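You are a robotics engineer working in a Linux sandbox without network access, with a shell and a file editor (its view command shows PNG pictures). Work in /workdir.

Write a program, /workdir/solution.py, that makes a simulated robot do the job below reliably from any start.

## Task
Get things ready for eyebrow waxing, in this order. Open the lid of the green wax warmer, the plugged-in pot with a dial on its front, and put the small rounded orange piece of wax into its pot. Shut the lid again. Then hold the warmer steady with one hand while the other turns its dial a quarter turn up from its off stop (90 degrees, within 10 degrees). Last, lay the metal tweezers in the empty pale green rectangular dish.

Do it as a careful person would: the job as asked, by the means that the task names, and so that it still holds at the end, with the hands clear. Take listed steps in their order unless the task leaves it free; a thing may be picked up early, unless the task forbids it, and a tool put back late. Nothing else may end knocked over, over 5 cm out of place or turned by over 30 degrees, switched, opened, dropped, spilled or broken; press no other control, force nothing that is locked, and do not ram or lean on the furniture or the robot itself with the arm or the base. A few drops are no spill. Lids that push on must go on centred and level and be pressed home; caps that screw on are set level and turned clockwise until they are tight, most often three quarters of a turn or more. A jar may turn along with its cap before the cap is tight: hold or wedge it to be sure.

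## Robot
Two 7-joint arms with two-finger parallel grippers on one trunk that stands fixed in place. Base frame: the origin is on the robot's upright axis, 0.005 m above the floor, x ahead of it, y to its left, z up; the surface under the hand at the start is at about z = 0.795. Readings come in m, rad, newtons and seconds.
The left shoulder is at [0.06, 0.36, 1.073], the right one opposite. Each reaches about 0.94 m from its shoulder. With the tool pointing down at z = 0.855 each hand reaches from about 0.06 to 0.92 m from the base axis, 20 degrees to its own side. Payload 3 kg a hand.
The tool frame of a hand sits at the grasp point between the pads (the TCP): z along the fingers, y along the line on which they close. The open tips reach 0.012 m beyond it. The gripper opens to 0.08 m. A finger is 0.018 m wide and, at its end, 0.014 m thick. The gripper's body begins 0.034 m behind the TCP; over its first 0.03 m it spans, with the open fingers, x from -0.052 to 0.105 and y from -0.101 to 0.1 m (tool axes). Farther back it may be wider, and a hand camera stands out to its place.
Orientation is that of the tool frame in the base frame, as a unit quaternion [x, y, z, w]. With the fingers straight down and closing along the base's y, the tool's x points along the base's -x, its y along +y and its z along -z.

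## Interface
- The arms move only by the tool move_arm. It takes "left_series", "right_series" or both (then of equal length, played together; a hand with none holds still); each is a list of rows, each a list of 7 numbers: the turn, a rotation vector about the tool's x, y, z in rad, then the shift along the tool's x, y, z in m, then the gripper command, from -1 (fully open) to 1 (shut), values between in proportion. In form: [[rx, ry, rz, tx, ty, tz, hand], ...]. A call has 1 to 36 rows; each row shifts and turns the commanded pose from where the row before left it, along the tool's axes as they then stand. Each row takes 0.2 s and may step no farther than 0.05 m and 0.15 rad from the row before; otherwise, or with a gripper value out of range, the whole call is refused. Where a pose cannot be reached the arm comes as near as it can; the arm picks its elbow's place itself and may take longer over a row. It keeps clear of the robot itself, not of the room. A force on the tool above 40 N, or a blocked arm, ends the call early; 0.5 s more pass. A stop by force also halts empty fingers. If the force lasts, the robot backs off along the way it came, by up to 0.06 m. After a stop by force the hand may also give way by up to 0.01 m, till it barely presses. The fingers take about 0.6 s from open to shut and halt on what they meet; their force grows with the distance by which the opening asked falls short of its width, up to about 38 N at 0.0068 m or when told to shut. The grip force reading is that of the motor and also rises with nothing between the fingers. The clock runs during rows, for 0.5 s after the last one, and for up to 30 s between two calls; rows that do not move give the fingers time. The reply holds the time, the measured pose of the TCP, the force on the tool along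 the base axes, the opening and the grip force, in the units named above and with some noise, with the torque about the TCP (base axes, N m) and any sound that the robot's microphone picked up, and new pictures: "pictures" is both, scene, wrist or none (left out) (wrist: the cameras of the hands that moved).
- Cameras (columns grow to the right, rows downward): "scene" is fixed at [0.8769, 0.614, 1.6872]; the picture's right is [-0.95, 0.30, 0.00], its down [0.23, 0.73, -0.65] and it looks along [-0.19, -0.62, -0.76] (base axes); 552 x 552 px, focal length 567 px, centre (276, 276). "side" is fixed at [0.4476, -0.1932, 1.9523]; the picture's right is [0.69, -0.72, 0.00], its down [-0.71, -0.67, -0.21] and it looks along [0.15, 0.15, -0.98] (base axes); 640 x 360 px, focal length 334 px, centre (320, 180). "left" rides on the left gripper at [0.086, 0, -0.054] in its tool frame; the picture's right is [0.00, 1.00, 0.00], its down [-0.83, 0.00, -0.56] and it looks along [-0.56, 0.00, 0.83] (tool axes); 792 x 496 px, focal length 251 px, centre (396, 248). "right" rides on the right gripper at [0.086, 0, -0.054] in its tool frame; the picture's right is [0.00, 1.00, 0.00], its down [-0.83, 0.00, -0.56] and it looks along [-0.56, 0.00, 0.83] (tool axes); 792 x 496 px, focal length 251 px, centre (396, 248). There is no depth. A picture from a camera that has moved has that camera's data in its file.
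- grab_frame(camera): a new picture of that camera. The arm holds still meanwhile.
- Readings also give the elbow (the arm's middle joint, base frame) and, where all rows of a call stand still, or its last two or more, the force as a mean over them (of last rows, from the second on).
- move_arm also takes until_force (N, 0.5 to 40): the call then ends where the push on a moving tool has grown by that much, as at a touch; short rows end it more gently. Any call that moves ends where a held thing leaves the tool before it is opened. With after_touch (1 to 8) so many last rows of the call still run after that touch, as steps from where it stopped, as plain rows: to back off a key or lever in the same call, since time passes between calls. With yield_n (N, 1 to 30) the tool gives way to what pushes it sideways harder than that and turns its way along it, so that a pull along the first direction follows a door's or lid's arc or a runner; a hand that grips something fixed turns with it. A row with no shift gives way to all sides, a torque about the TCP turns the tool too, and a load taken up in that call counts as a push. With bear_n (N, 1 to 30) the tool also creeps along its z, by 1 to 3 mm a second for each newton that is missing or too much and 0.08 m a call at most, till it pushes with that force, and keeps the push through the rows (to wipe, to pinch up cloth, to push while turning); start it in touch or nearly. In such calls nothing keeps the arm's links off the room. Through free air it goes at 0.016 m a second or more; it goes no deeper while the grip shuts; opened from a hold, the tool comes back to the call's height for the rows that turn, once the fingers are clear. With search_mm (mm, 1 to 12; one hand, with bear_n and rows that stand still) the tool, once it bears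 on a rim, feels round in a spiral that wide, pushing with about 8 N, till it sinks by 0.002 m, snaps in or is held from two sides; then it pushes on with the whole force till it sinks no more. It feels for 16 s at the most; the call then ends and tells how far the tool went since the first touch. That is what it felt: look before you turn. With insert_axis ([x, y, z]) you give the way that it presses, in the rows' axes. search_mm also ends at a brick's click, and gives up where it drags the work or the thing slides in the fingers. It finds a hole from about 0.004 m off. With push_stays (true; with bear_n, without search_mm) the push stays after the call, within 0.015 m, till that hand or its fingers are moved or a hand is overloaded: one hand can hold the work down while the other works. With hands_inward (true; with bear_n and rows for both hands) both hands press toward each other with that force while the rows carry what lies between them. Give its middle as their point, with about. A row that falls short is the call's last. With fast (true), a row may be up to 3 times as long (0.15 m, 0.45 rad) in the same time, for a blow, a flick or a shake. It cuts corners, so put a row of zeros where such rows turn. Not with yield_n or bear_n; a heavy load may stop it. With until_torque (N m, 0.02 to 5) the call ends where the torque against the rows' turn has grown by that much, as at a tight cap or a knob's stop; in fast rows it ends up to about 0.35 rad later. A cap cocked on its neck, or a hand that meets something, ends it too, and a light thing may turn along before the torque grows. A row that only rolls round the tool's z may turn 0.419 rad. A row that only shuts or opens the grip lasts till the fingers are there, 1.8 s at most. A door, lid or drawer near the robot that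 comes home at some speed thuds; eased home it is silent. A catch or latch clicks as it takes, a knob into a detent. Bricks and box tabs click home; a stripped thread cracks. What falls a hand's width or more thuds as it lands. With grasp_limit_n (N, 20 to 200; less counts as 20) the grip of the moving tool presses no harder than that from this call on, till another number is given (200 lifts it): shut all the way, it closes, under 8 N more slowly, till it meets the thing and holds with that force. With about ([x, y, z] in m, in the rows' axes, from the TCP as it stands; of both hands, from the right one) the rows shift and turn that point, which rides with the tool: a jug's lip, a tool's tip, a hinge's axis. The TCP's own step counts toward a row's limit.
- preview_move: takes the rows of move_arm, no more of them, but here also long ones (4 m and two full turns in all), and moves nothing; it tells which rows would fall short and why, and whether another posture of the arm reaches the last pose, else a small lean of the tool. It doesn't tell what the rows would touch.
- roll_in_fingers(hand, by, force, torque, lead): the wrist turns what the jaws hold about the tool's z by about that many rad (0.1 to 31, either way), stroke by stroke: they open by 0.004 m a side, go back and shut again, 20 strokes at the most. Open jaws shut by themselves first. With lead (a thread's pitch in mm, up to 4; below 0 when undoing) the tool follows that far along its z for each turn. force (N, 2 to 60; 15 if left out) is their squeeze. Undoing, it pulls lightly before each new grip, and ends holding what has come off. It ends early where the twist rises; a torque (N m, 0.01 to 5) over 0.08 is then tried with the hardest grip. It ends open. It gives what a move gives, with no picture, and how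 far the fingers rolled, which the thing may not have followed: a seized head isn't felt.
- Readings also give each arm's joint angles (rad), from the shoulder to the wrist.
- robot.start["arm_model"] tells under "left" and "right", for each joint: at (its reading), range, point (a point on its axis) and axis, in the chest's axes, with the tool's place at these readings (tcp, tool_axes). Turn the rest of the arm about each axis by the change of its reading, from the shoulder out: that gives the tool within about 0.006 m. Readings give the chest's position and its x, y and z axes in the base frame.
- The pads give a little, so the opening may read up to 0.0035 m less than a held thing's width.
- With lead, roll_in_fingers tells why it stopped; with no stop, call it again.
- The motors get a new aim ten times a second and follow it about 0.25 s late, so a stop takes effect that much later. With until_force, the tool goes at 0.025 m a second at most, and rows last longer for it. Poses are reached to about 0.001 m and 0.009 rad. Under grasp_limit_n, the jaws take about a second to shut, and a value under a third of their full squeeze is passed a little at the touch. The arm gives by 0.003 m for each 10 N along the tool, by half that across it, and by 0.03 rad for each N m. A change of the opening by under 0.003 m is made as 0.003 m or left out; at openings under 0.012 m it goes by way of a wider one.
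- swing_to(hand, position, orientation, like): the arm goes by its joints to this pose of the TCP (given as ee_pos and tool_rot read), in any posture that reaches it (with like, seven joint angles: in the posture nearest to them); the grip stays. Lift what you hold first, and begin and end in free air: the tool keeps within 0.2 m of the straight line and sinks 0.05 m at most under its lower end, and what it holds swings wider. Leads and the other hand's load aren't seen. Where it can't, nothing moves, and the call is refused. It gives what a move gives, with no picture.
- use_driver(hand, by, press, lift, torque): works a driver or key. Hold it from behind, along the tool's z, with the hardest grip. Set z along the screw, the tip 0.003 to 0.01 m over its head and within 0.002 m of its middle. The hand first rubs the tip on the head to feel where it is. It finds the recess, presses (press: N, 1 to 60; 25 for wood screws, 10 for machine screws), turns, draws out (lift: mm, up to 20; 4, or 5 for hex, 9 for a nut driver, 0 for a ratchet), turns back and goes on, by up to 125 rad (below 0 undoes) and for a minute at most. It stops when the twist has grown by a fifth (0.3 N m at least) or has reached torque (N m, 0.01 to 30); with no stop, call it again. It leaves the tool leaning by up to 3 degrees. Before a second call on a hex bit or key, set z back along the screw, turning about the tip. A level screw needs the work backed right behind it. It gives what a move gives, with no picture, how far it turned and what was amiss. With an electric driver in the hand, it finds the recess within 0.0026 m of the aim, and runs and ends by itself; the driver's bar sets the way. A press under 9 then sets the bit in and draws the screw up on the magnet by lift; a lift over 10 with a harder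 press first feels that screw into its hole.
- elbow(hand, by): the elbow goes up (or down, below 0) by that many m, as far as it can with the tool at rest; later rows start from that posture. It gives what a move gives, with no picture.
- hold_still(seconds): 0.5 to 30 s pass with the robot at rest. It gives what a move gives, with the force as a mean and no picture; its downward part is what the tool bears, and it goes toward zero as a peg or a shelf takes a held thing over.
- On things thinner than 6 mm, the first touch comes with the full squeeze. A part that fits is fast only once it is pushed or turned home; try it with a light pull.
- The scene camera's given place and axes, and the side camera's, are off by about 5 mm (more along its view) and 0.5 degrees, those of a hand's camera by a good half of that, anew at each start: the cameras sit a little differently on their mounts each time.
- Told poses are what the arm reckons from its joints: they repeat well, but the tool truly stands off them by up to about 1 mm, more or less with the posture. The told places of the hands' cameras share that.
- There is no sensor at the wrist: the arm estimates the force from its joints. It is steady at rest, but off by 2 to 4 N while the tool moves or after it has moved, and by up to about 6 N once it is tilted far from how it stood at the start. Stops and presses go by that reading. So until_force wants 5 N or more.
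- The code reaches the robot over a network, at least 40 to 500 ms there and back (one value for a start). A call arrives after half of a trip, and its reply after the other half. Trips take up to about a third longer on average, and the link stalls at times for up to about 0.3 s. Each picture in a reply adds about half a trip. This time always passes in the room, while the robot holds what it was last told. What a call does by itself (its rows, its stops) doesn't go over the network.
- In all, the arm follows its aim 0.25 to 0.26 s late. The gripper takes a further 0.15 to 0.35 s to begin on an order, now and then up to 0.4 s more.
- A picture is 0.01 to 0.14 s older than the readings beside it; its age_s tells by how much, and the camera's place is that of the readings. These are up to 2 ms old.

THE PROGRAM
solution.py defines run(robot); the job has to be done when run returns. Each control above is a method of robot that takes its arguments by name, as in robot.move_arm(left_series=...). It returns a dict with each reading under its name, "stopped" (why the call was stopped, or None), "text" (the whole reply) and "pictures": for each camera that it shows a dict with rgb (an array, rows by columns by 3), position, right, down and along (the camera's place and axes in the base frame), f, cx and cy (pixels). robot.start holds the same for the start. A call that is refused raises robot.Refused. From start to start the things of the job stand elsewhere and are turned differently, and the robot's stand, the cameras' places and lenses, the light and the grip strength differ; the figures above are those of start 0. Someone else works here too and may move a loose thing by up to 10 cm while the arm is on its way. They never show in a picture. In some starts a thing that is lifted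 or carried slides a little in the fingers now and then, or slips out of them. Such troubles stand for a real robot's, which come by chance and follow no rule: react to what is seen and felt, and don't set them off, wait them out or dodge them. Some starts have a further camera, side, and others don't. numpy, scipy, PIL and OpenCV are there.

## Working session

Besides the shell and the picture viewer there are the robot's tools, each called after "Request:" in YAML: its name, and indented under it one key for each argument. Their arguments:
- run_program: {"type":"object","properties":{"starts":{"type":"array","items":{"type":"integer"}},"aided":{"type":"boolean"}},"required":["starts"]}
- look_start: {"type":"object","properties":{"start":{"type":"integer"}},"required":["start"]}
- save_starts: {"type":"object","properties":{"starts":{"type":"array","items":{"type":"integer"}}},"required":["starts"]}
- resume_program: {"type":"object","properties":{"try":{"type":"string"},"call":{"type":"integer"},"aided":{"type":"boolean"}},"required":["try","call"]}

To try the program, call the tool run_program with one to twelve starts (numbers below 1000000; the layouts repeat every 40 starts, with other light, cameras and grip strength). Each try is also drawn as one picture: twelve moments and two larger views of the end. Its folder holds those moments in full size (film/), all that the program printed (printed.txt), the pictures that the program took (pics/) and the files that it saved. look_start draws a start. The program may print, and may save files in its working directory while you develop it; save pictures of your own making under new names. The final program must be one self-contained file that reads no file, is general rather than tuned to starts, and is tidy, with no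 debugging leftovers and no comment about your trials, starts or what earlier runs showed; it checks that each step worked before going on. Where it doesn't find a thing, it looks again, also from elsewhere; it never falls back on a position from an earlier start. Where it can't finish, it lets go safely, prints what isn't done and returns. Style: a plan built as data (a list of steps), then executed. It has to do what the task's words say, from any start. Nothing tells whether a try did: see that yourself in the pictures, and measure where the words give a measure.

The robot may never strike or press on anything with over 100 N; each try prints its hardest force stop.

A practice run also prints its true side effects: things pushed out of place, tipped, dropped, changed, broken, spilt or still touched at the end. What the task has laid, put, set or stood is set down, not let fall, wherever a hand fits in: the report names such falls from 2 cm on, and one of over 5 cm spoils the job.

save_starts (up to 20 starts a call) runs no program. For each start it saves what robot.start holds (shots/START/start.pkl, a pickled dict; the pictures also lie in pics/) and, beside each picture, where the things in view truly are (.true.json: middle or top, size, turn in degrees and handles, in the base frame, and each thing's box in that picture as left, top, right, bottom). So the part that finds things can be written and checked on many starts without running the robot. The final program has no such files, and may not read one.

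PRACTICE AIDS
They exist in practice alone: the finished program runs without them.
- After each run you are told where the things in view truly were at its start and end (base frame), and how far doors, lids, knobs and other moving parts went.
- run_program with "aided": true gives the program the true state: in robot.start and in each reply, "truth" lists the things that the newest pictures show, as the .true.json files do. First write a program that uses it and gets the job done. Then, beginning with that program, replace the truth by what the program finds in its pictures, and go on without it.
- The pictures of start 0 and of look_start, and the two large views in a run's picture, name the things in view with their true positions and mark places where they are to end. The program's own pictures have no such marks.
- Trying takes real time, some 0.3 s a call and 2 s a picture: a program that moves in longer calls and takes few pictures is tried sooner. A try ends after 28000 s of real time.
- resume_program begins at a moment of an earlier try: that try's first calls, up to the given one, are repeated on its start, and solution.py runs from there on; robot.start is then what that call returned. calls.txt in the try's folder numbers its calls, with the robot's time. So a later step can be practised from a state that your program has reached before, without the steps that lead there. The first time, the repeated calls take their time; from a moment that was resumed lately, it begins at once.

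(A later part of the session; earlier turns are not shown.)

Request:
run_program:
  starts: [1016,1017,1018,1020,1022,1025,1026,1027,1029,1030]

```text
start 1016: the program ran to its end; ended at 312 s after 149 calls; force stops 0; side effects: none; picture: runs/033_start1016/film.png
truly, at the start (base frame, m): wax warmer lid middle [0.826, 0.07, 0.914], turned to -0.0 degrees (shut 0.0, open 100.0); wax block middle [0.572, 0.196, 0.815], turned -75.0 degrees; wax warmer middle [0.823, 0.07, 0.855], turned -88.0 degrees; wax warmer dial middle [0.737, 0.077, 0.847], turned to 0.0 degrees (shut 0.0, open 140.0); tweezers middle [0.445, 0.127, 0.809], turned 118.0 degrees; wax dish middle [0.479, -0.077, 0.815], turned 138.0 degrees; dabber dish middle [0.607, -0.068, 0.896], slid to -0.0 (shut 0.0, open 0.004); makeup mirror head middle [0.856, -0.169, 1.038], turned to 0.0 degrees (shut 0.0, open 40.0); polish remover dabber middle [0.607, -0.068, 0.847], turned -88.0 degrees; gel pot lid middle [0.611, -0.178, 0.832], turned -88.0 degrees; gel polish pot middle [0.611, -0.178, 0.817], turned -88.0 degrees; first false fingernail middle [0.614, -0.246, 0.825], turned -88.0 degrees; second false fingernail middle [0.614, -0.262, 0.825], turned -88.0 degrees; third false fingernail middle [0.615, -0.278, 0.825], turned -88.0 degrees; first false fingernail middle [0.664, -0.244, 0.825], turned -88.0 degrees; fourth false fingernail middle [0.616, -0.294, 0.825], turned -88.0 degrees
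truly, at the end (base frame, m): wax warmer lid middle [0.826, 0.072, 0.914], turned to -0.0 degrees (shut 0.0, open 100.0); wax block middle [41.332, 19.21, -99.985], turned -114.0 degrees; wax warmer middle [0.823, 0.072, 0.855], turned -87.0 degrees; wax warmer dial middle [0.737, 0.077, 0.847], turned to 88.8 degrees (shut 0.0, open 140.0); tweezers middle [0.479, -0.077, 0.813], turned 48.0 degrees; wax dish middle [0.479, -0.078, 0.815], turned 138.0 degrees; spare toothbrush head middle [0.576, 0.486, 0.844], turned -88.0 degrees; spare toothbrush head middle [0.574, 0.516, 0.844], turned -88.0 degrees; hot roller middle [0.613, 0.366, 0.837], turned -88.0 degrees; hot roller middle [0.659, 0.408, 0.837], turned -88.0 degrees
truly, parts that move: wax warmer lid turns from 0 (shut) to 100 (open) degrees: -0 at the start, -0 to 93 on the way, -0 at the end; wax warmer dial turns from 0 (shut) to 140 (open) degrees: 0 at the start, 0 to 88.8 on the way, 88.8 at the end; dabber dish slides from 0 (shut) to 4 (open) mm: -0 at the start, -0 to -0 on the way, -0 at the end; makeup mirror head turns from 0 (shut) to 40 (open) degrees: 0 at the start, 0 to 0 on the way, 0 at the end; roller set switch turns from -11 (shut) to 11 (open) degrees: -11 at the start, -11 to -11 on the way, -11 at the end; roller set lid turns from 0 (shut) to 92 (open) degrees: -0 at the start, -0 to -0 on the way, -0 at the end; mirror light button slides from 0 (shut) to 2 (open) mm: -0 at the start, -0 to -0 on the way, -0 at the end; nail lamp time button slides from 0 (shut) to 2 (open) mm: -0 at the start, -0 to -0 on the way, -0 at the end
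Done.

start 1017: the program did not end by itself; ended at 183 s after 83 calls; force stops 0; side effects: none; picture: runs/033_start1017/film.png
truly, at the start (base frame, m): wax warmer lid middle [0.864, -0.052, 0.903], turned to -0.0 degrees (shut 0.0, open 100.0); wax block middle [0.631, -0.065, 0.803], turned 135.0 degrees; wax warmer middle [0.862, -0.052, 0.843], turned -90.0 degrees; wax warmer dial middle [0.776, -0.042, 0.835], turned to 0.0 degrees (shut 0.0, open 140.0); tweezers middle [0.53, 0.173, 0.797], turned -159.0 degrees; wax dish middle [0.432, -0.394, 0.803], turned -176.0 degrees; makeup mirror head middle [0.886, -0.292, 1.026], turned to 0.0 degrees (shut 0.0, open 40.0); dabber dish middle [0.641, -0.183, 0.884], slid to -0.0 (shut 0.0, open 0.004); polish remover dabber middle [0.641, -0.183, 0.836], turned -90.0 degrees; hot roller middle [0.662, 0.171, 0.825], turned -90.0 degrees; hot roller middle [0.661, 0.251, 0.825], turned -90.0 degrees; gel pot lid middle [0.641, -0.293, 0.821], turned -90.0 degrees; hot roller middle [0.709, 0.211, 0.825], turned -90.0 degrees
truly, at the end (base frame, m): wax warmer lid middle [0.858, -0.054, 0.903], turned to -0.0 degrees (shut 0.0, open 100.0); wax block middle [0.866, -0.055, 0.853], turned 167.0 degrees; wax warmer middle [0.855, -0.054, 0.843], turned -90.0 degrees; wax warmer dial middle [0.77, -0.044, 0.835], turned to 0.0 degrees (shut 0.0, open 140.0); tweezers middle [0.53, 0.173, 0.797], turned -159.0 degrees; wax dish middle [0.432, -0.394, 0.803], turned -176.0 degrees; spare toothbrush head middle [0.627, 0.402, 0.832], turned -90.0 degrees; spare toothbrush head middle [0.628, 0.372, 0.832], turned -90.0 degrees; fifth false fingernail middle [0.642, -0.425, 0.814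], turned -90.0 degrees; fourth false fingernail middle [0.642, -0.409, 0.814], turned -90.0 degrees; third false fingernail middle [0.642, -0.393, 0.814], turned -90.0 degrees
truly, parts that move: wax warmer lid turns from 0 (shut) to 100 (open) degrees: -0 at the start, -0 to 93.7 on the way, -0 at the end; wax warmer dial turns from 0 (shut) to 140 (open) degrees: 0 at the start, 0 to 0 on the way, 0 at the end; makeup mirror head turns from 0 (shut) to 40 (open) degrees: 0 at the start, 0 to 0 on the way, 0 at the end; dabber dish slides from 0 (shut) to 4 (open) mm: -0 at the start, -0 to -0 on the way, -0 at the end; mirror light button slides from 0 (shut) to 2 (open) mm: -0 at the start, -0 to -0 on the way, -0 at the end; roller set switch turns from -11 (shut) to 11 (open) degrees: -11 at the start, -11 to -11 on the way, -11 at the end; roller set lid turns from 0 (shut) to 92 (open) degrees: -0 at the start, -0 to -0 on the way, -0 at the end; nail care drawer slides from 0 (shut) to 425 (open) mm: 0 at the start, 0 to 0 on the way, 0 at the end

start 1018: the program ran to its end; ended at 309 s after 151 calls; force stops 0; side effects: none; picture: runs/033_start1018/film.png
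truly, at the start (base frame, m): wax warmer lid middle [0.84, 0.081, 0.915], turned to -0.0 degrees (shut 0.0, open 100.0); wax block middle [0.686, 0.207, 0.815], turned -64.0 degrees; wax warmer middle [0.837, 0.081, 0.855], turned -84.0 degrees; wax warmer dial middle [0.751, 0.083, 0.847], turned to 0.0 degrees (shut 0.0, open 140.0); tweezers middle [0.352, 0.257, 0.809], turned -28.0 degrees; wax dish middle [0.497, -0.376, 0.815], turned -131.0 degrees; hot roller middle [0.618, 0.285, 0.837], turned -84.0 degrees; hot roller middle [0.661, 0.329, 0.837], turned -84.0 degrees; roller set lid middle [0.812, 0.37, 0.897], turned to -0.0 degrees (shut 0.0, open 92.0); hot roller middle [0.611, 0.364, 0.837], turned -84.0 degrees; hot roller middle [0.654, 0.409, 0.837], turned -84.0 degrees; dabber dish middle [0.629, -0.07, 0.897], slid to -0.0 (shut 0.0, open 0.004); roller set switch middle [0.742, 0.293, 0.827], turned to -11.0 degrees (shut -11.0, open 11.0); spare toothbrush head middle [0.566, 0.482, 0.844], turned -84.0 degrees; spare toothbrush head middle [0.563, 0.512, 0.844], turned -84.0 degrees; polish remover dabber middle [0.629, -0.07, 0.848], turned -84.0 degrees
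truly, at the end (base frame, m): wax warmer lid middle [0.84, 0.081, 0.915], turned to -0.0 degrees (shut 0.0, open 100.0); wax block middle [40.183, 21.511, -99.984], turned -131.0 degrees; wax warmer middle [0.838, 0.081, 0.855], turned -83.0 degrees; wax warmer dial middle [0.751, 0.081, 0.847], turned to 91.3 degrees (shut 0.0, open 140.0); tweezers middle [0.496, -0.375, 0.813], turned -42.0 degrees; wax dish middle [0.498, -0.377, 0.815], turned -131.0 degrees; fan timer dial middle [0.278, -0.699, 1.202], turned to 0.0 degrees (shut 0.0, open 270.0); spare toothbrush head middle [0.566, 0.482, 0.844], turned -84.0 degrees; spare toothbrush head middle [0.563, 0.512, 0.844], turned -84.0 degrees; hot roller middle [0.611, 0.364, 0.837], turned -84.0 degrees; hot roller middle [0.654, 0.409, 0.837], turned -84.0 degrees
truly, parts that move: wax warmer lid turns from 0 (shut) to 100 (open) degrees: -0 at the start, -0 to 93.4 on the way, -0 at the end; wax warmer dial turns from 0 (shut) to 140 (open) degrees: 0 at the start, 0 to 91.3 on the way, 91.3 at the end; roller set lid turns from 0 (shut) to 92 (open) degrees: -0 at the start, -0 to -0 on the way, -0 at the end; dabber dish slides from 0 (shut) to 4 (open) mm: -0 at the start, -0 to -0 on the way, -0 at the end; roller set switch turns from -11 (shut) to 11 (open) degrees: -11 at the start, -11 to -11 on the way, -11 at the end; makeup mirror head turns from 0 (shut) to 40 (open) degrees: 0 at the start, 0 to 0 on the way, 0 at the end; mirror light button slides from 0 (shut) to 2 (open) mm: -0 at the start, -0 to -0 on the way, -0 at the end; nail care drawer slides from 0 (shut) to 425 (open) mm: 0 at the start, 0 to 0 on the way, 0 at the end
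Done.

start 1020: the program ran to its end; ended at 336 s after 151 calls; force stops 0; side effects: none; picture: runs/033_start1020/film.png
truly, at the start (base frame, m): wax warmer lid middle [0.836, -0.057, 0.909], turned to -0.0 degrees (shut 0.0, open 100.0); wax block middle [0.463, 0.067, 0.81], turned 130.0 degrees; wax warmer middle [0.833, -0.057, 0.85], turned -94.0 degrees; wax warmer dial middle [0.748, -0.04, 0.842], turned to 0.0 degrees (shut 0.0, open 140.0); tweezers middle [0.491, -0.055, 0.804], turned -172.0 degrees; wax dish middle [0.447, -0.266, 0.81], turned 142.0 degrees; makeup mirror head middle [0.839, -0.298, 1.033], turned to 0.0 degrees (shut 0.0, open 40.0); hot roller middle [0.652, 0.182, 0.832], turned -94.0 degrees; dabber dish middle [0.603, -0.17, 0.891], slid to -0.0 (shut 0.0, open 0.004); hot roller middle [0.658, 0.261, 0.832], turned -94.0 degrees; hot roller middle [0.702, 0.218, 0.832], turned -94.0 degrees; gel pot lid middle [0.594, -0.279, 0.828], turned -94.0 degrees
truly, at the end (base frame, m): wax warmer lid middle [0.834, -0.059, 0.909], turned to -0.0 degrees (shut 0.0, open 100.0); wax block middle [43.252, 14.365, -99.99], turned 124.0 degrees; wax warmer middle [0.831, -0.059, 0.85], turned -94.0 degrees; wax warmer dial middle [0.746, -0.042, 0.842], turned to 93.0 degrees (shut 0.0, open 140.0); tweezers middle [0.446, -0.266, 0.808], turned -126.0 degrees; wax dish middle [0.447, -0.266, 0.81], turned 142.0 degrees; fifth false fingernail middle [0.584, -0.411, 0.82], turned -94.0 degrees; fourth false fingernail middle [0.586, -0.395, 0.82], turned -94.0 degrees; third false fingernail middle [0.587, -0.379, 0.82], turned -94.0 degrees; second false fingernail middle [0.588, -0.363, 0.82],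 turned -94.0 degrees; first false fingernail middle [0.589, -0.347, 0.82], turned -94.0 degrees; spare toothbrush head middle [0.636, 0.414, 0.839], turned -94.0 degrees; press-on nail stand middle [0.587, -0.379, 0.81], turned -94.0 degrees; spare toothbrush head middle [0.634, 0.384, 0.839], turned -94.0 degrees; fifth false fingernail middle [0.634, -0.415, 0.82], turned -94.0 degrees; fourth false fingernail middle [0.636, -0.399, 0.82], turned -94.0 degrees
truly, parts that move: wax warmer lid turns from 0 (shut) to 100 (open) degrees: -0 at the start, -0 to 92.8 on the way, -0 at the end; wax warmer dial turns from 0 (shut) to 140 (open) degrees: 0 at the start, 0 to 93 on the way, 93 at the end; makeup mirror head turns from 0 (shut) to 40 (open) degrees: 0 at the start, 0 to 0 on the way, 0 at the end; dabber dish slides from 0 (shut) to 4 (open) mm: -0 at the start, -0 to -0 on the way, -0 at the end; mirror light button slides from 0 (shut) to 2 (open) mm: -0 at the start, -0 to -0 on the way, -0 at the end; roller set switch turns from -11 (shut) to 11 (open) degrees: -11 at the start, -11 to -11 on the way, -11 at the end; roller set lid turns from 0 (shut) to 92 (open) degrees: -0 at the start, -0 to -0 on the way, -0 at the end; nail care drawer slides from 0 (shut) to 425 (open) mm: 0 at the start, 0 to 0 on the way, 0 at the end
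Done.

start 1022: the program ran to its end; ended at 309 s after 144 calls; force stops 0; side effects: none; picture: runs/033_start1022/film.png
truly, at the start (base frame, m): wax warmer lid middle [0.832, -0.063, 0.909], turned to -0.0 degrees (shut 0.0, open 100.0); wax block middle [0.455, 0.211, 0.809], turned 28.0 degrees; wax warmer middle [0.83, -0.063, 0.849], turned -93.0 degrees; wax warmer dial middle [0.744, -0.049, 0.841], turned to 0.0 degrees (shut 0.0, open 140.0); tweezers middle [0.632, 0.001, 0.803], turned 141.0 degrees; wax dish middle [0.369, -0.084, 0.809], turned 162.0 degrees; makeup mirror head middle [0.841, -0.304, 1.032], turned to 0.0 degrees (shut 0.0, open 40.0); dabber dish middle [0.602, -0.182, 0.89], slid to -0.0 (shut 0.0, open 0.004); hot roller middle [0.643, 0.171, 0.831], turned -93.0 degrees; hot roller middle [0.647, 0.251, 0.831], turned -93.0 degrees; hot roller middle [0.692, 0.208, 0.831], turned -93.0 degrees; hot roller middle [0.696, 0.288, 0.831], turned -93.0 degrees; roller set lid middle [0.847, 0.227, 0.89], turned to -0.0 degrees (shut 0.0, open 92.0); spare toothbrush head middle [0.62, 0.373, 0.838], turned -93.0 degrees; polish remover dabber middle [0.602, -0.182, 0.842], turned -93.0 degrees; spare toothbrush head middle [0.621, 0.403, 0.838], turned -93.0 degrees
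truly, at the end (base frame, m): wax warmer lid middle [0.832, -0.064, 0.909], turned to -0.0 degrees (shut 0.0, open 100.0); wax block middle [42.874, 15.415, -99.991], turned 24.0 degrees; wax warmer middle [0.829, -0.064, 0.849], turned -93.0 degrees; wax warmer dial middle [0.744, -0.049, 0.841], turned to 90.3 degrees (shut 0.0, open 140.0); tweezers middle [0.369, -0.084, 0.807], turned 73.0 degrees; wax dish middle [0.369, -0.083, 0.809], turned 161.0 degrees; fan timer dial middle [0.163, -0.753, 1.195], turned to 0.0 degrees (shut 0.0, open 270.0); fifth false fingernail middle [0.59, -0.423, 0.82], turned -93.0 degrees; fourth false fingernail middle [0.591, -0.407, 0.82], turned -93.0 degrees; third false fingernail middle [0.591, -0.391, 0.82], turned -93.0 degrees; spare toothbrush head middle [0.621, 0.403, 0.838], turned -93.0 degrees; second false fingernail middle [0.592, -0.375, 0.82], turned -93.0 degrees; spare toothbrush head middle [0.62, 0.373, 0.838], turned -93.0 degrees; first false fingernail middle [0.593, -0.359, 0.82], turned -93.0 degrees; press-on nail stand middle [0.591, -0.391, 0.809], turned -93.0 degrees; gel pot lid middle [0.596, -0.291, 0.827], turned -93.0 degrees
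truly, parts that move: wax warmer lid turns from 0 (shut) to 100 (open) degrees: -0 at the start, -0 to 92.9 on the way, -0 at the end; wax warmer dial turns from 0 (shut) to 140 (open) degrees: 0 at the start, 0 to 90.3 on the way, 90.3 at the end; makeup mirror head turns from 0 (shut) to 40 (open) degrees: 0 at the start, 0 to 0 on the way, 0 at the end; dabber dish slides from 0 (shut) to 4 (open) mm: -0 at the start, -0 to -0 on the way, -0 at the end; roller set lid turns from 0 (shut) to 92 (open) degrees: -0 at the start, -0 to -0 on the way, -0 at the end; mirror light button slides from 0 (shut) to 2 (open) mm: -0 at the start, -0 to -0 on the way, -0 at the end; roller set switch turns from -11 (shut) to 11 (open) degrees: -11 at the start, -11 to -11 on the way, -11 at the end; nail care drawer slides from 0 (shut) to 425 (open) mm: 0 at the start, 0 to 0 on the way, 0 at the end
Done.

start 1025: the program ran to its end; ended at 322 s after 150 calls; force stops 0; side effects: none; picture: runs/033_start1025/film.png
truly, at the start (base frame, m): wax warmer lid middle [0.847, 0.061, 0.928], turned to 8.3 degrees (shut 0.0, open 100.0); wax block middle [0.507, 0.222, 0.819], turned 150.0 degrees; wax warmer middle [0.842, 0.061, 0.859], turned -86.0 degrees; wax warmer dial middle [0.756, 0.065, 0.851], turned to 0.0 degrees (shut 0.0, open 140.0); tweezers middle [0.47, 0.13, 0.813], turned -75.0 degrees; wax dish middle [0.416, -0.128, 0.819], turned -81.0 degrees; dabber dish middle [0.63, -0.084, 0.9], slid to -0.0 (shut 0.0, open 0.004); gel pot lid middle [0.638, -0.194, 0.837], turned -86.0 degrees; polish remover dabber middle [0.63, -0.084, 0.851], turned -86.0 degrees; hot roller middle [0.628, 0.271, 0.841], turned -86.0 degrees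; hot roller middle [0.623, 0.35, 0.841], turned -86.0 degrees; first false fingernail middle [0.642, -0.262, 0.83], turned -86.0 degrees; hot roller middle [0.673, 0.314, 0.841], turned -86.0 degrees; roller set lid middle [0.824, 0.35, 0.9], turned to -0.0 degrees (shut 0.0, open 92.0); makeup mirror head middle [0.882, -0.177, 1.042], turned to 0.0 degrees (shut 0.0, open 40.0); second false fingernail middle [0.643, -0.278, 0.83], turned -86.0 degrees
truly, at the end (base frame, m): wax warmer lid middle [0.838, 0.06, 0.918], turned to -0.0 degrees (shut 0.0, open 100.0); wax block middle [40.752, 20.421, -99.981], turned 131.0 degrees; wax warmer middle [0.835, 0.06, 0.859], turned -86.0 degrees; wax warmer dial middle [0.748, 0.064, 0.851], turned to 88.8 degrees (shut 0.0, open 140.0); tweezers middle [0.416, -0.126, 0.817], turned -173.0 degrees; wax dish middle [0.415, -0.128, 0.819], turned -82.0 degrees; fan timer dial middle [0.262, -0.704, 1.205], turned to 0.0 degrees (shut 0.0, open 270.0); hot roller middle [0.623, 0.35, 0.841], turned -86.0 degrees
truly, parts that move: wax warmer lid turns from 0 (shut) to 100 (open) degrees: 8.3 at the start, 0 to 92.9 on the way, -0 at the end; wax warmer dial turns from 0 (shut) to 140 (open) degrees: 0 at the start, 0 to 88.8 on the way, 88.8 at the end; dabber dish slides from 0 (shut) to 4 (open) mm: -0 at the start, -0 to -0 on the way, -0 at the end; roller set lid turns from 0 (shut) to 92 (open) degrees: -0 at the start, -0 to -0 on the way, -0 at the end; makeup mirror head turns from 0 (shut) to 40 (open) degrees: 0 at the start, 0 to 0 on the way, 0 at the end; roller set switch turns from -11 (shut) to 11 (open) degrees: -11 at the start, -11 to -11 on the way, -11 at the end; mirror light button slides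 from 0 (shut) to 2 (open) mm: -0 at the start, -0 to -0 on the way, -0 at the end; nail care drawer slides from 0 (shut) to 425 (open) mm: 0 at the start, 0 to 0 on the way, 0 at the end
Done.

start 1026: the program ran to its end; ended at 317 s after 148 calls; force stops 0; side effects: none; picture: runs/033_start1026/film.png
truly, at the start (base frame, m): wax warmer lid middle [0.785, -0.043, 0.913], turned to -0.0 degrees (shut 0.0, open 100.0); wax block middle [0.512, 0.017, 0.813], turned -161.0 degrees; wax warmer middle [0.782, -0.043, 0.853], turned -92.0 degrees; wax warmer dial middle [0.697, -0.03, 0.845], turned to 0.0 degrees (shut 0.0, open 140.0); tweezers middle [0.475, 0.186, 0.807], turned -174.0 degrees; wax dish middle [0.409, -0.188, 0.813], turned -152.0 degrees; dabber dish middle [0.557, -0.166, 0.894], slid to -0.0 (shut 0.0, open 0.004); polish remover dabber middle [0.557, -0.166, 0.846], turned -92.0 degrees; makeup mirror head middle [0.798, -0.283, 1.036], turned to 0.0 degrees (shut 0.0, open 40.0); gel pot lid middle [0.553, -0.276, 0.831], turned -92.0 degrees; gel polish pot middle [0.553, -0.276, 0.815], turned -92.0 degrees; nail gel brush middle [0.615, -0.238, 0.809], turned 3.0 degrees; first false fingernail middle [0.551, -0.344, 0.824], turned -92.0 degrees; second false fingernail middle [0.551, -0.36, 0.824], turned -92.0 degrees; first false fingernail middle [0.601, -0.345, 0.824], turned -92.0 degrees; third false fingernail middle [0.55, -0.376, 0.824], turned -92.0 degrees
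truly, at the end (base frame, m): wax warmer lid middle [0.786, -0.044, 0.913], turned to -0.0 degrees (shut 0.0, open 100.0); wax block middle [42.53, 16.218, -99.987], turned -158.0 degrees; wax warmer middle [0.783, -0.043, 0.853], turned -91.0 degrees; wax warmer dial middle [0.698, -0.032, 0.845], turned to 85.7 degrees (shut 0.0, open 140.0); tweezers middle [0.413, -0.185, 0.811], turned -62.0 degrees; wax dish middle [0.409, -0.188, 0.813], turned -152.0 degrees; spare toothbrush head middle [0.565, 0.419, 0.842], turned -92.0 degrees; spare toothbrush head middle [0.564, 0.389, 0.842], turned -92.0 degrees; fifth false fingernail middle [0.549, -0.408, 0.824], turned -92.0 degrees; fourth false fingernail middle [0.55, -0.392, 0.824], turned -92.0 degrees; third false fingernail middle [0.55, -0.376, 0.824], turned -92.0 degrees; second false fingernail middle [0.551, -0.36, 0.824], turned -92.0 degrees; first false fingernail middle [0.551, -0.344, 0.824], turned -92.0 degrees; press-on nail stand middle [0.55, -0.376, 0.813], turned -92.0 degrees; fifth false fingernail middle [0.599, -0.409, 0.824], turned -92.0 degrees; fourth false fingernail middle [0.6, -0.393, 0.824], turned -92.0 degrees
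truly, parts that move: wax warmer lid turns from 0 (shut) to 100 (open) degrees: -0 at the start, -0 to 92.9 on the way, -0 at the end; wax warmer dial turns from 0 (shut) to 140 (open) degrees: 0 at the start, 0 to 85.7 on the way, 85.7 at the end; dabber dish slides from 0 (shut) to 4 (open) mm: -0 at the start, -0 to -0 on the way, -0 at the end; makeup mirror head turns from 0 (shut) to 40 (open) degrees: 0 at the start, 0 to 0 on the way, 0 at the end; mirror light button slides from 0 (shut) to 2 (open) mm: -0 at the start, -0 to -0 on the way, -0 at the end; roller set switch turns from -11 (shut) to 11 (open) degrees: -11 at the start, -11 to -11 on the way, -11 at the end; roller set lid turns from 0 (shut) to 92 (open) degrees: -0 at the start, -0 to -0 on the way, -0 at the end
Done.

start 1027: the program ran to its end; ended at 327 s after 155 calls; force stops 0; side effects: none; picture: runs/033_start1027/film.png
truly, at the start (base frame, m): wax warmer lid middle [0.833, 0.04, 0.911], turned to -0.0 degrees (shut 0.0, open 100.0); wax block middle [0.388, 0.044, 0.812], turned 165.0 degrees; wax warmer middle [0.83, 0.04, 0.852], turned -83.0 degrees; wax warmer dial middle [0.744, 0.04, 0.844], turned to 0.0 degrees (shut 0.0, open 140.0); tweezers middle [0.482, -0.038, 0.806], turned 115.0 degrees; wax dish middle [0.39, -0.194, 0.812], turned 33.0 degrees; dabber dish middle [0.626, -0.116, 0.893], slid to -0.0 (shut 0.0, open 0.004); hot roller middle [0.607, 0.239, 0.834], turned -83.0 degrees; hot roller middle [0.597, 0.318, 0.834], turned -83.0 degrees; hot roller middle [0.648, 0.284, 0.834], turned -83.0 degrees; roller set lid middle [0.798, 0.328, 0.893], turned to -0.0 degrees (shut 0.0, open 92.0); hot roller middle [0.639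, 0.363, 0.834], turned -83.0 degrees; spare toothbrush head middle [0.55, 0.434, 0.841], turned -83.0 degrees; roller set switch middle [0.73, 0.249, 0.824], turned to -11.0 degrees (shut -11.0, open 11.0); makeup mirror head middle [0.883, -0.196, 1.035], turned to 0.0 degrees (shut 0.0, open 40.0); gel pot lid middle [0.639, -0.225, 0.83], turned -83.0 degrees
truly, at the end (base frame, m): wax warmer lid middle [0.823, 0.042, 0.911], turned to -0.0 degrees (shut 0.0, open 100.0); wax block middle [39.65, 22.408, -99.988], turned 148.0 degrees; wax warmer middle [0.82, 0.042, 0.852], turned -83.0 degrees; wax warmer dial middle [0.734, 0.041, 0.844], turned to 89.1 degrees (shut 0.0, open 140.0); tweezers middle [0.39, -0.192, 0.81], turned 122.0 degrees; wax dish middle [0.388, -0.192, 0.812], turned 31.0 degrees; fan timer dial middle [0.29, -0.753, 1.198], turned to 0.0 degrees (shut 0.0, open 270.0); spare toothbrush head middle [0.546, 0.464, 0.841], turned -83.0 degrees; spare toothbrush head middle [0.55, 0.434, 0.841], turned -83.0 degrees; hot roller middle [0.597, 0.318, 0.834], turned -83.0 degrees; pacifier middle [0.534, 0.649, 0.826], turned -83.0 degrees; hot roller middle [0.639, 0.363, 0.834], turned -83.0 degrees
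truly, parts that move: wax warmer lid turns from 0 (shut) to 100 (open) degrees: -0 at the start, -0 to 89.5 on the way, -0 at the end; wax warmer dial turns from 0 (shut) to 140 (open) degrees: 0 at the start, 0 to 89.1 on the way, 89.1 at the end; dabber dish slides from 0 (shut) to 4 (open) mm: -0 at the start, -0 to -0 on the way, -0 at the end; roller set lid turns from 0 (shut) to 92 (open) degrees: -0 at the start, -0 to -0 on the way, -0 at the end; roller set switch turns from -11 (shut) to 11 (open) degrees: -11 at the start, -11 to -11 on the way, -11 at the end; makeup mirror head turns from 0 (shut) to 40 (open) degrees: 0 at the start, 0 to 0 on the way, 0 at the end; mirror light button slides from 0 (shut) to 2 (open) mm: -0 at the start, -0 to -0 on the way, -0 at the end; fan timer dial turns from 0 (shut) to 270 (open) degrees: 0 at the start, 0 to 0 on the way, 0 at the end
Done.

start 1029: the program did not end by itself; ended at 162 s after 86 calls; force stops 0; side effects: none; picture: runs/033_start1029/film.png
truly, at the start (base frame, m): wax warmer lid middle [0.817, -0.042, 0.922], turned to 19.0 degrees (shut 0.0, open 100.0); wax block middle [0.323, -0.017, 0.8], turned -59.0 degrees; wax warmer middle [0.808, -0.042, 0.84], turned -91.0 degrees; wax warmer dial middle [0.723, -0.03, 0.832], turned to 0.0 degrees (shut 0.0, open 140.0); tweezers middle [0.337, 0.085, 0.794], turned 114.0 degrees; wax dish middle [0.445, -0.379, 0.8], turned -179.0 degrees; makeup mirror head middle [0.826, -0.282, 1.023], turned to 0.0 degrees (shut 0.0, open 40.0); dabber dish middle [0.584, -0.166, 0.881], slid to -0.0 (shut 0.0, open 0.004); roller set lid middle [0.818, 0.248, 0.882], turned to -0.0 degrees (shut 0.0, open 92.0); hot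 roller middle [0.663, 0.226, 0.822], turned -91.0 degrees; gel pot lid middle [0.581, -0.276, 0.818], turned -91.0 degrees; hot roller middle [0.615, 0.187, 0.822], turned -91.0 degrees; polish remover dabber middle [0.584, -0.166, 0.833], turned -91.0 degrees; hot roller middle [0.617, 0.267, 0.822], turned -91.0 degrees; hot roller middle [0.665, 0.306, 0.822], turned -91.0 degrees; first false fingernail middle [0.579, -0.344, 0.811], turned -91.0 degrees
truly, at the end (base frame, m): wax warmer lid middle [0.806, -0.043, 0.9], turned to -0.0 degrees (shut 0.0, open 100.0); wax block middle [0.807, -0.042, 0.85], turned -60.0 degrees; wax warmer middle [0.803, -0.043, 0.84], turned -91.0 degrees; wax warmer dial middle [0.717, -0.032, 0.832], turned to 0.0 degrees (shut 0.0, open 140.0); tweezers middle [0.337, 0.085, 0.794], turned 114.0 degrees; wax dish middle [0.445, -0.379, 0.8], turned -179.0 degrees; fan timer dial middle [0.159, -0.749, 1.186], turned to 0.0 degrees (shut 0.0, open 270.0); fifth false fingernail middle [0.578, -0.408, 0.811], turned -91.0 degrees; fourth false fingernail middle [0.578, -0.392, 0.811], turned -91.0 degrees; third false fingernail middle [0.578, -0.376, 0.811], turned -91.0 degrees; second false fingernail middle [0.579, -0.36, 0.811], turned -91.0 degrees; first false fingernail middle [0.579, -0.344, 0.811], turned -91.0 degrees; press-on nail stand middle [0.578, -0.376, 0.8], turned -91.0 degrees; fifth false fingernail middle [0.628, -0.409, 0.811], turned -91.0 degrees; fourth false fingernail middle [0.628, -0.393, 0.811], turned -91.0 degrees; gel pot lid middle [0.581, -0.276, 0.818], turned -91.0 degrees
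truly, parts that move: wax warmer lid turns from 0 (shut) to 100 (open) degrees: 19 at the start, -0 to 93.1 on the way, -0 at the end; wax warmer dial turns from 0 (shut) to 140 (open) degrees: 0 at the start, 0 to 0 on the way, 0 at the end; makeup mirror head turns from 0 (shut) to 40 (open) degrees: 0 at the start, 0 to 0 on the way, 0 at the end; dabber dish slides from 0 (shut) to 4 (open) mm: -0 at the start, -0 to -0 on the way, -0 at the end; roller set lid turns from 0 (shut) to 92 (open) degrees: -0 at the start, -0 to -0 on the way, -0 at the end; roller set switch turns from -11 (shut) to 11 (open) degrees: -11 at the start, -11 to -11 on the way, -11 at the end; mirror light button slides from 0 (shut) to 2 (open) mm: -0 at the start, -0 to -0 on the way, -0 at the end; nail care drawer slides from 0 (shut) to 425 (open) mm: 61.5 at the start, 61.5 to 61.5 on the way, 61.5 at the end

start 1030: the program ran to its end; ended at 314 s after 149 calls; force stops 0; side effects: none; picture: runs/033_start1030/film.png
truly, at the start (base frame, m): wax warmer lid middle [0.824, 0.009, 0.93], turned to 14.7 degrees (shut 0.0, open 100.0); wax block middle [0.565, 0.377, 0.813], turned -41.0 degrees; wax warmer middle [0.817, 0.009, 0.853], turned -92.0 degrees; wax warmer dial middle [0.732, 0.022, 0.845], turned to 0.0 degrees (shut 0.0, open 140.0); tweezers middle [0.437, 0.213, 0.807], turned 0.0 degrees; wax dish middle [0.392, -0.292, 0.813], turned 79.0 degrees; makeup mirror head middle [0.832, -0.231, 1.036], turned to 0.0 degrees (shut 0.0, open 40.0); dabber dish middle [0.591, -0.113, 0.894], slid to -0.0 (shut 0.0, open 0.004); gel pot lid middle [0.587, -0.223, 0.831], turned -92.0 degrees; nail polish bottle middle [0.926, -0.266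, 1.371], turned -88.0 degrees; polish remover dabber middle [0.591, -0.113, 0.846], turned -92.0 degrees; first false fingernail middle [0.585, -0.291, 0.824], turned -92.0 degrees; nail polish bottle middle [0.93, -0.315, 1.371], turned -96.0 degrees; second false fingernail middle [0.584, -0.307, 0.824], turned -92.0 degrees; gel polish pot middle [0.587, -0.223, 0.815], turned -92.0 degrees; third false fingernail middle [0.584, -0.323, 0.824], turned -92.0 degrees
truly, at the end (base frame, m): wax warmer lid middle [0.818, 0.007, 0.913], turned to -0.0 degrees (shut 0.0, open 100.0); wax block middle [42.641, 16.074, -99.987], turned -66.0 degrees; wax warmer middle [0.815, 0.007, 0.853], turned -93.0 degrees; wax warmer dial middle [0.73, 0.022, 0.845], turned to 90.4 degrees (shut 0.0, open 140.0); tweezers middle [0.392, -0.292, 0.811], turned -11.0 degrees; wax dish middle [0.392, -0.292, 0.813], turned 79.0 degrees; spare toothbrush head middle [0.601, 0.442, 0.842], turned -92.0 degrees; spare toothbrush head middle [0.602, 0.472, 0.842], turned -92.0 degrees; fifth false fingernail middle [0.583, -0.355, 0.824], turned -92.0 degrees; fourth false fingernail middle [0.583, -0.339, 0.824], turned -92.0 degrees; third false fingernail middle [0.584, -0.323, 0.824], turned -92.0 degrees; second false fingernail middle [0.584, -0.307, 0.824], turned -92.0 degrees; press-on nail stand middle [0.584, -0.323, 0.813], turned -92.0 degrees; first false fingernail middle [0.585, -0.291, 0.824], turned -92.0 degrees; hot roller middle [0.63, 0.32, 0.835], turned -92.0 degrees; fifth false fingernail middle [0.632, -0.356, 0.824], turned -92.0 degrees
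truly, parts that move: wax warmer lid turns from 0 (shut) to 100 (open) degrees: 14.7 at the start, -0 to 92.5 on the way, -0 at the end; wax warmer dial turns from 0 (shut) to 140 (open) degrees: 0 at the start, 0 to 90.4 on the way, 90.4 at the end; makeup mirror head turns from 0 (shut) to 40 (open) degrees: 0 at the start, 0 to 0 on the way, 0 at the end; dabber dish slides from 0 (shut) to 4 (open) mm: -0 at the start, -0 to -0 on the way, -0 at the end; roller set switch turns from -11 (shut) to 11 (open) degrees: -11 at the start, -11 to -11 on the way, -11 at the end; roller set lid turns from 0 (shut) to 92 (open) degrees: -0 at the start, -0 to -0 on the way, -0 at the end; mirror light button slides from 0 (shut) to 2 (open) mm: -0 at the start, -0 to -0 on the way, -0 at the end; sanitizer start button slides from 0 (shut) to 2 (open) mm: -0 at the start, -0 to -0 on the way, -0 at the end
Done.
```

```bash
cd /workdir; for s in 1017 1029; do echo == $s; ls -la runs/033_start$s; cat runs/033_start$s/printed.txt; tail -8 runs/033_start$s/calls.txt | cut -c1-250; ls -la --time-style=full-iso runs/033_start$s/pics | tail -5; done; free -m; nproc; dmesg 2>/dev/null | tail; cat /sys/fs/cgroup/memory.max /sys/fs/cgroup/memory.events /sys/fs/cgroup/memory.peak 2>/dev/null; df -h /workdir /tmp
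```

```text
== 1017
total 1244
drwxr-xr-x   4 agent agent    4096 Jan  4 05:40 .
drwxr-xr-x 108 agent agent    4096 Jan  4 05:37 ..
-rw-r--r--   1 agent agent    1632 Jan  1  1970 calls.txt
drwxr-xr-x   2 agent agent    4096 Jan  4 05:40 film
-rw-r--r--   1 agent agent 1180697 Jan  1  1970 film.png
drwxr-xr-x   2 agent agent    4096 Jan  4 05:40 pics
-rw-r--r--   1 agent agent       0 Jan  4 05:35 printed.txt
-rw-r--r--   1 agent agent   67356 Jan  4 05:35 solution.py
76 169.0 s move_arm
77 170.5 s move_arm
78 172.9 s swing_to
79 173.4 s grab_frame
80 176.5 s swing_to
81 176.9 s grab_frame
82 180.4 s swing_to
83 183.0 s swing_to
-rw-r--r-- 1 agent agent 554087 1970-01-01 00:00:00.000000000 +0000 087_right.png
-rw-r--r-- 1 agent agent    198 1970-01-01 00:00:00.000000000 +0000 103_right.json
-rw-r--r-- 1 agent agent 539751 1970-01-01 00:00:00.000000000 +0000 103_right.png
-rw-r--r-- 1 agent agent    197 1970-01-01 00:00:00.000000000 +0000 105_right.json
-rw-r--r-- 1 agent agent 490526 1970-01-01 00:00:00.000000000 +0000 105_right.png
== 1029
total 1272
drwxr-xr-x   4 agent agent    4096 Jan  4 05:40 .
drwxr-xr-x 108 agent agent    4096 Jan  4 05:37 ..
-rw-r--r--   1 agent agent    1681 Jan  1  1970 calls.txt
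drwxr-xr-x   2 agent agent    4096 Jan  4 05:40 film
-rw-r--r--   1 agent agent 1209047 Jan  1  1970 film.png
drwxr-xr-x   2 agent agent    4096 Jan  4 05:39 pics
-rw-r--r--   1 agent agent       0 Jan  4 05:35 printed.txt
-rw-r--r--   1 agent agent   67356 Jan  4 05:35 solution.py
79 149.6 s move_arm
80 150.9 s swing_to
81 153.1 s swing_to
82 153.3 s grab_frame
83 156.0 s swing_to
84 156.2 s grab_frame
85 159.8 s swing_to
86 161.9 s swing_to
-rw-r--r-- 1 agent agent 617742 1970-01-01 00:00:00.000000000 +0000 085_left.png
-rw-r--r-- 1 agent agent    197 1970-01-01 00:00:00.000000000 +0000 102_left.json
-rw-r--r-- 1 agent agent 620422 1970-01-01 00:00:00.000000000 +0000 102_left.png
-rw-r--r-- 1 agent agent    192 1970-01-01 00:00:00.000000000 +0000 104_left.json
-rw-r--r-- 1 agent agent 600051 1970-01-01 00:00:00.000000000 +0000 104_left.png
               total        used        free      shared  buff/cache   available
Mem:            3984         355        3558          13         294        3629
Swap:              0           0           0
2
Filesystem      Size  Used Avail Use% Mounted on
/dev/vda        252G  4.8G   77G   6% /
/dev/vda        252G  4.8G   77G   6% /
```

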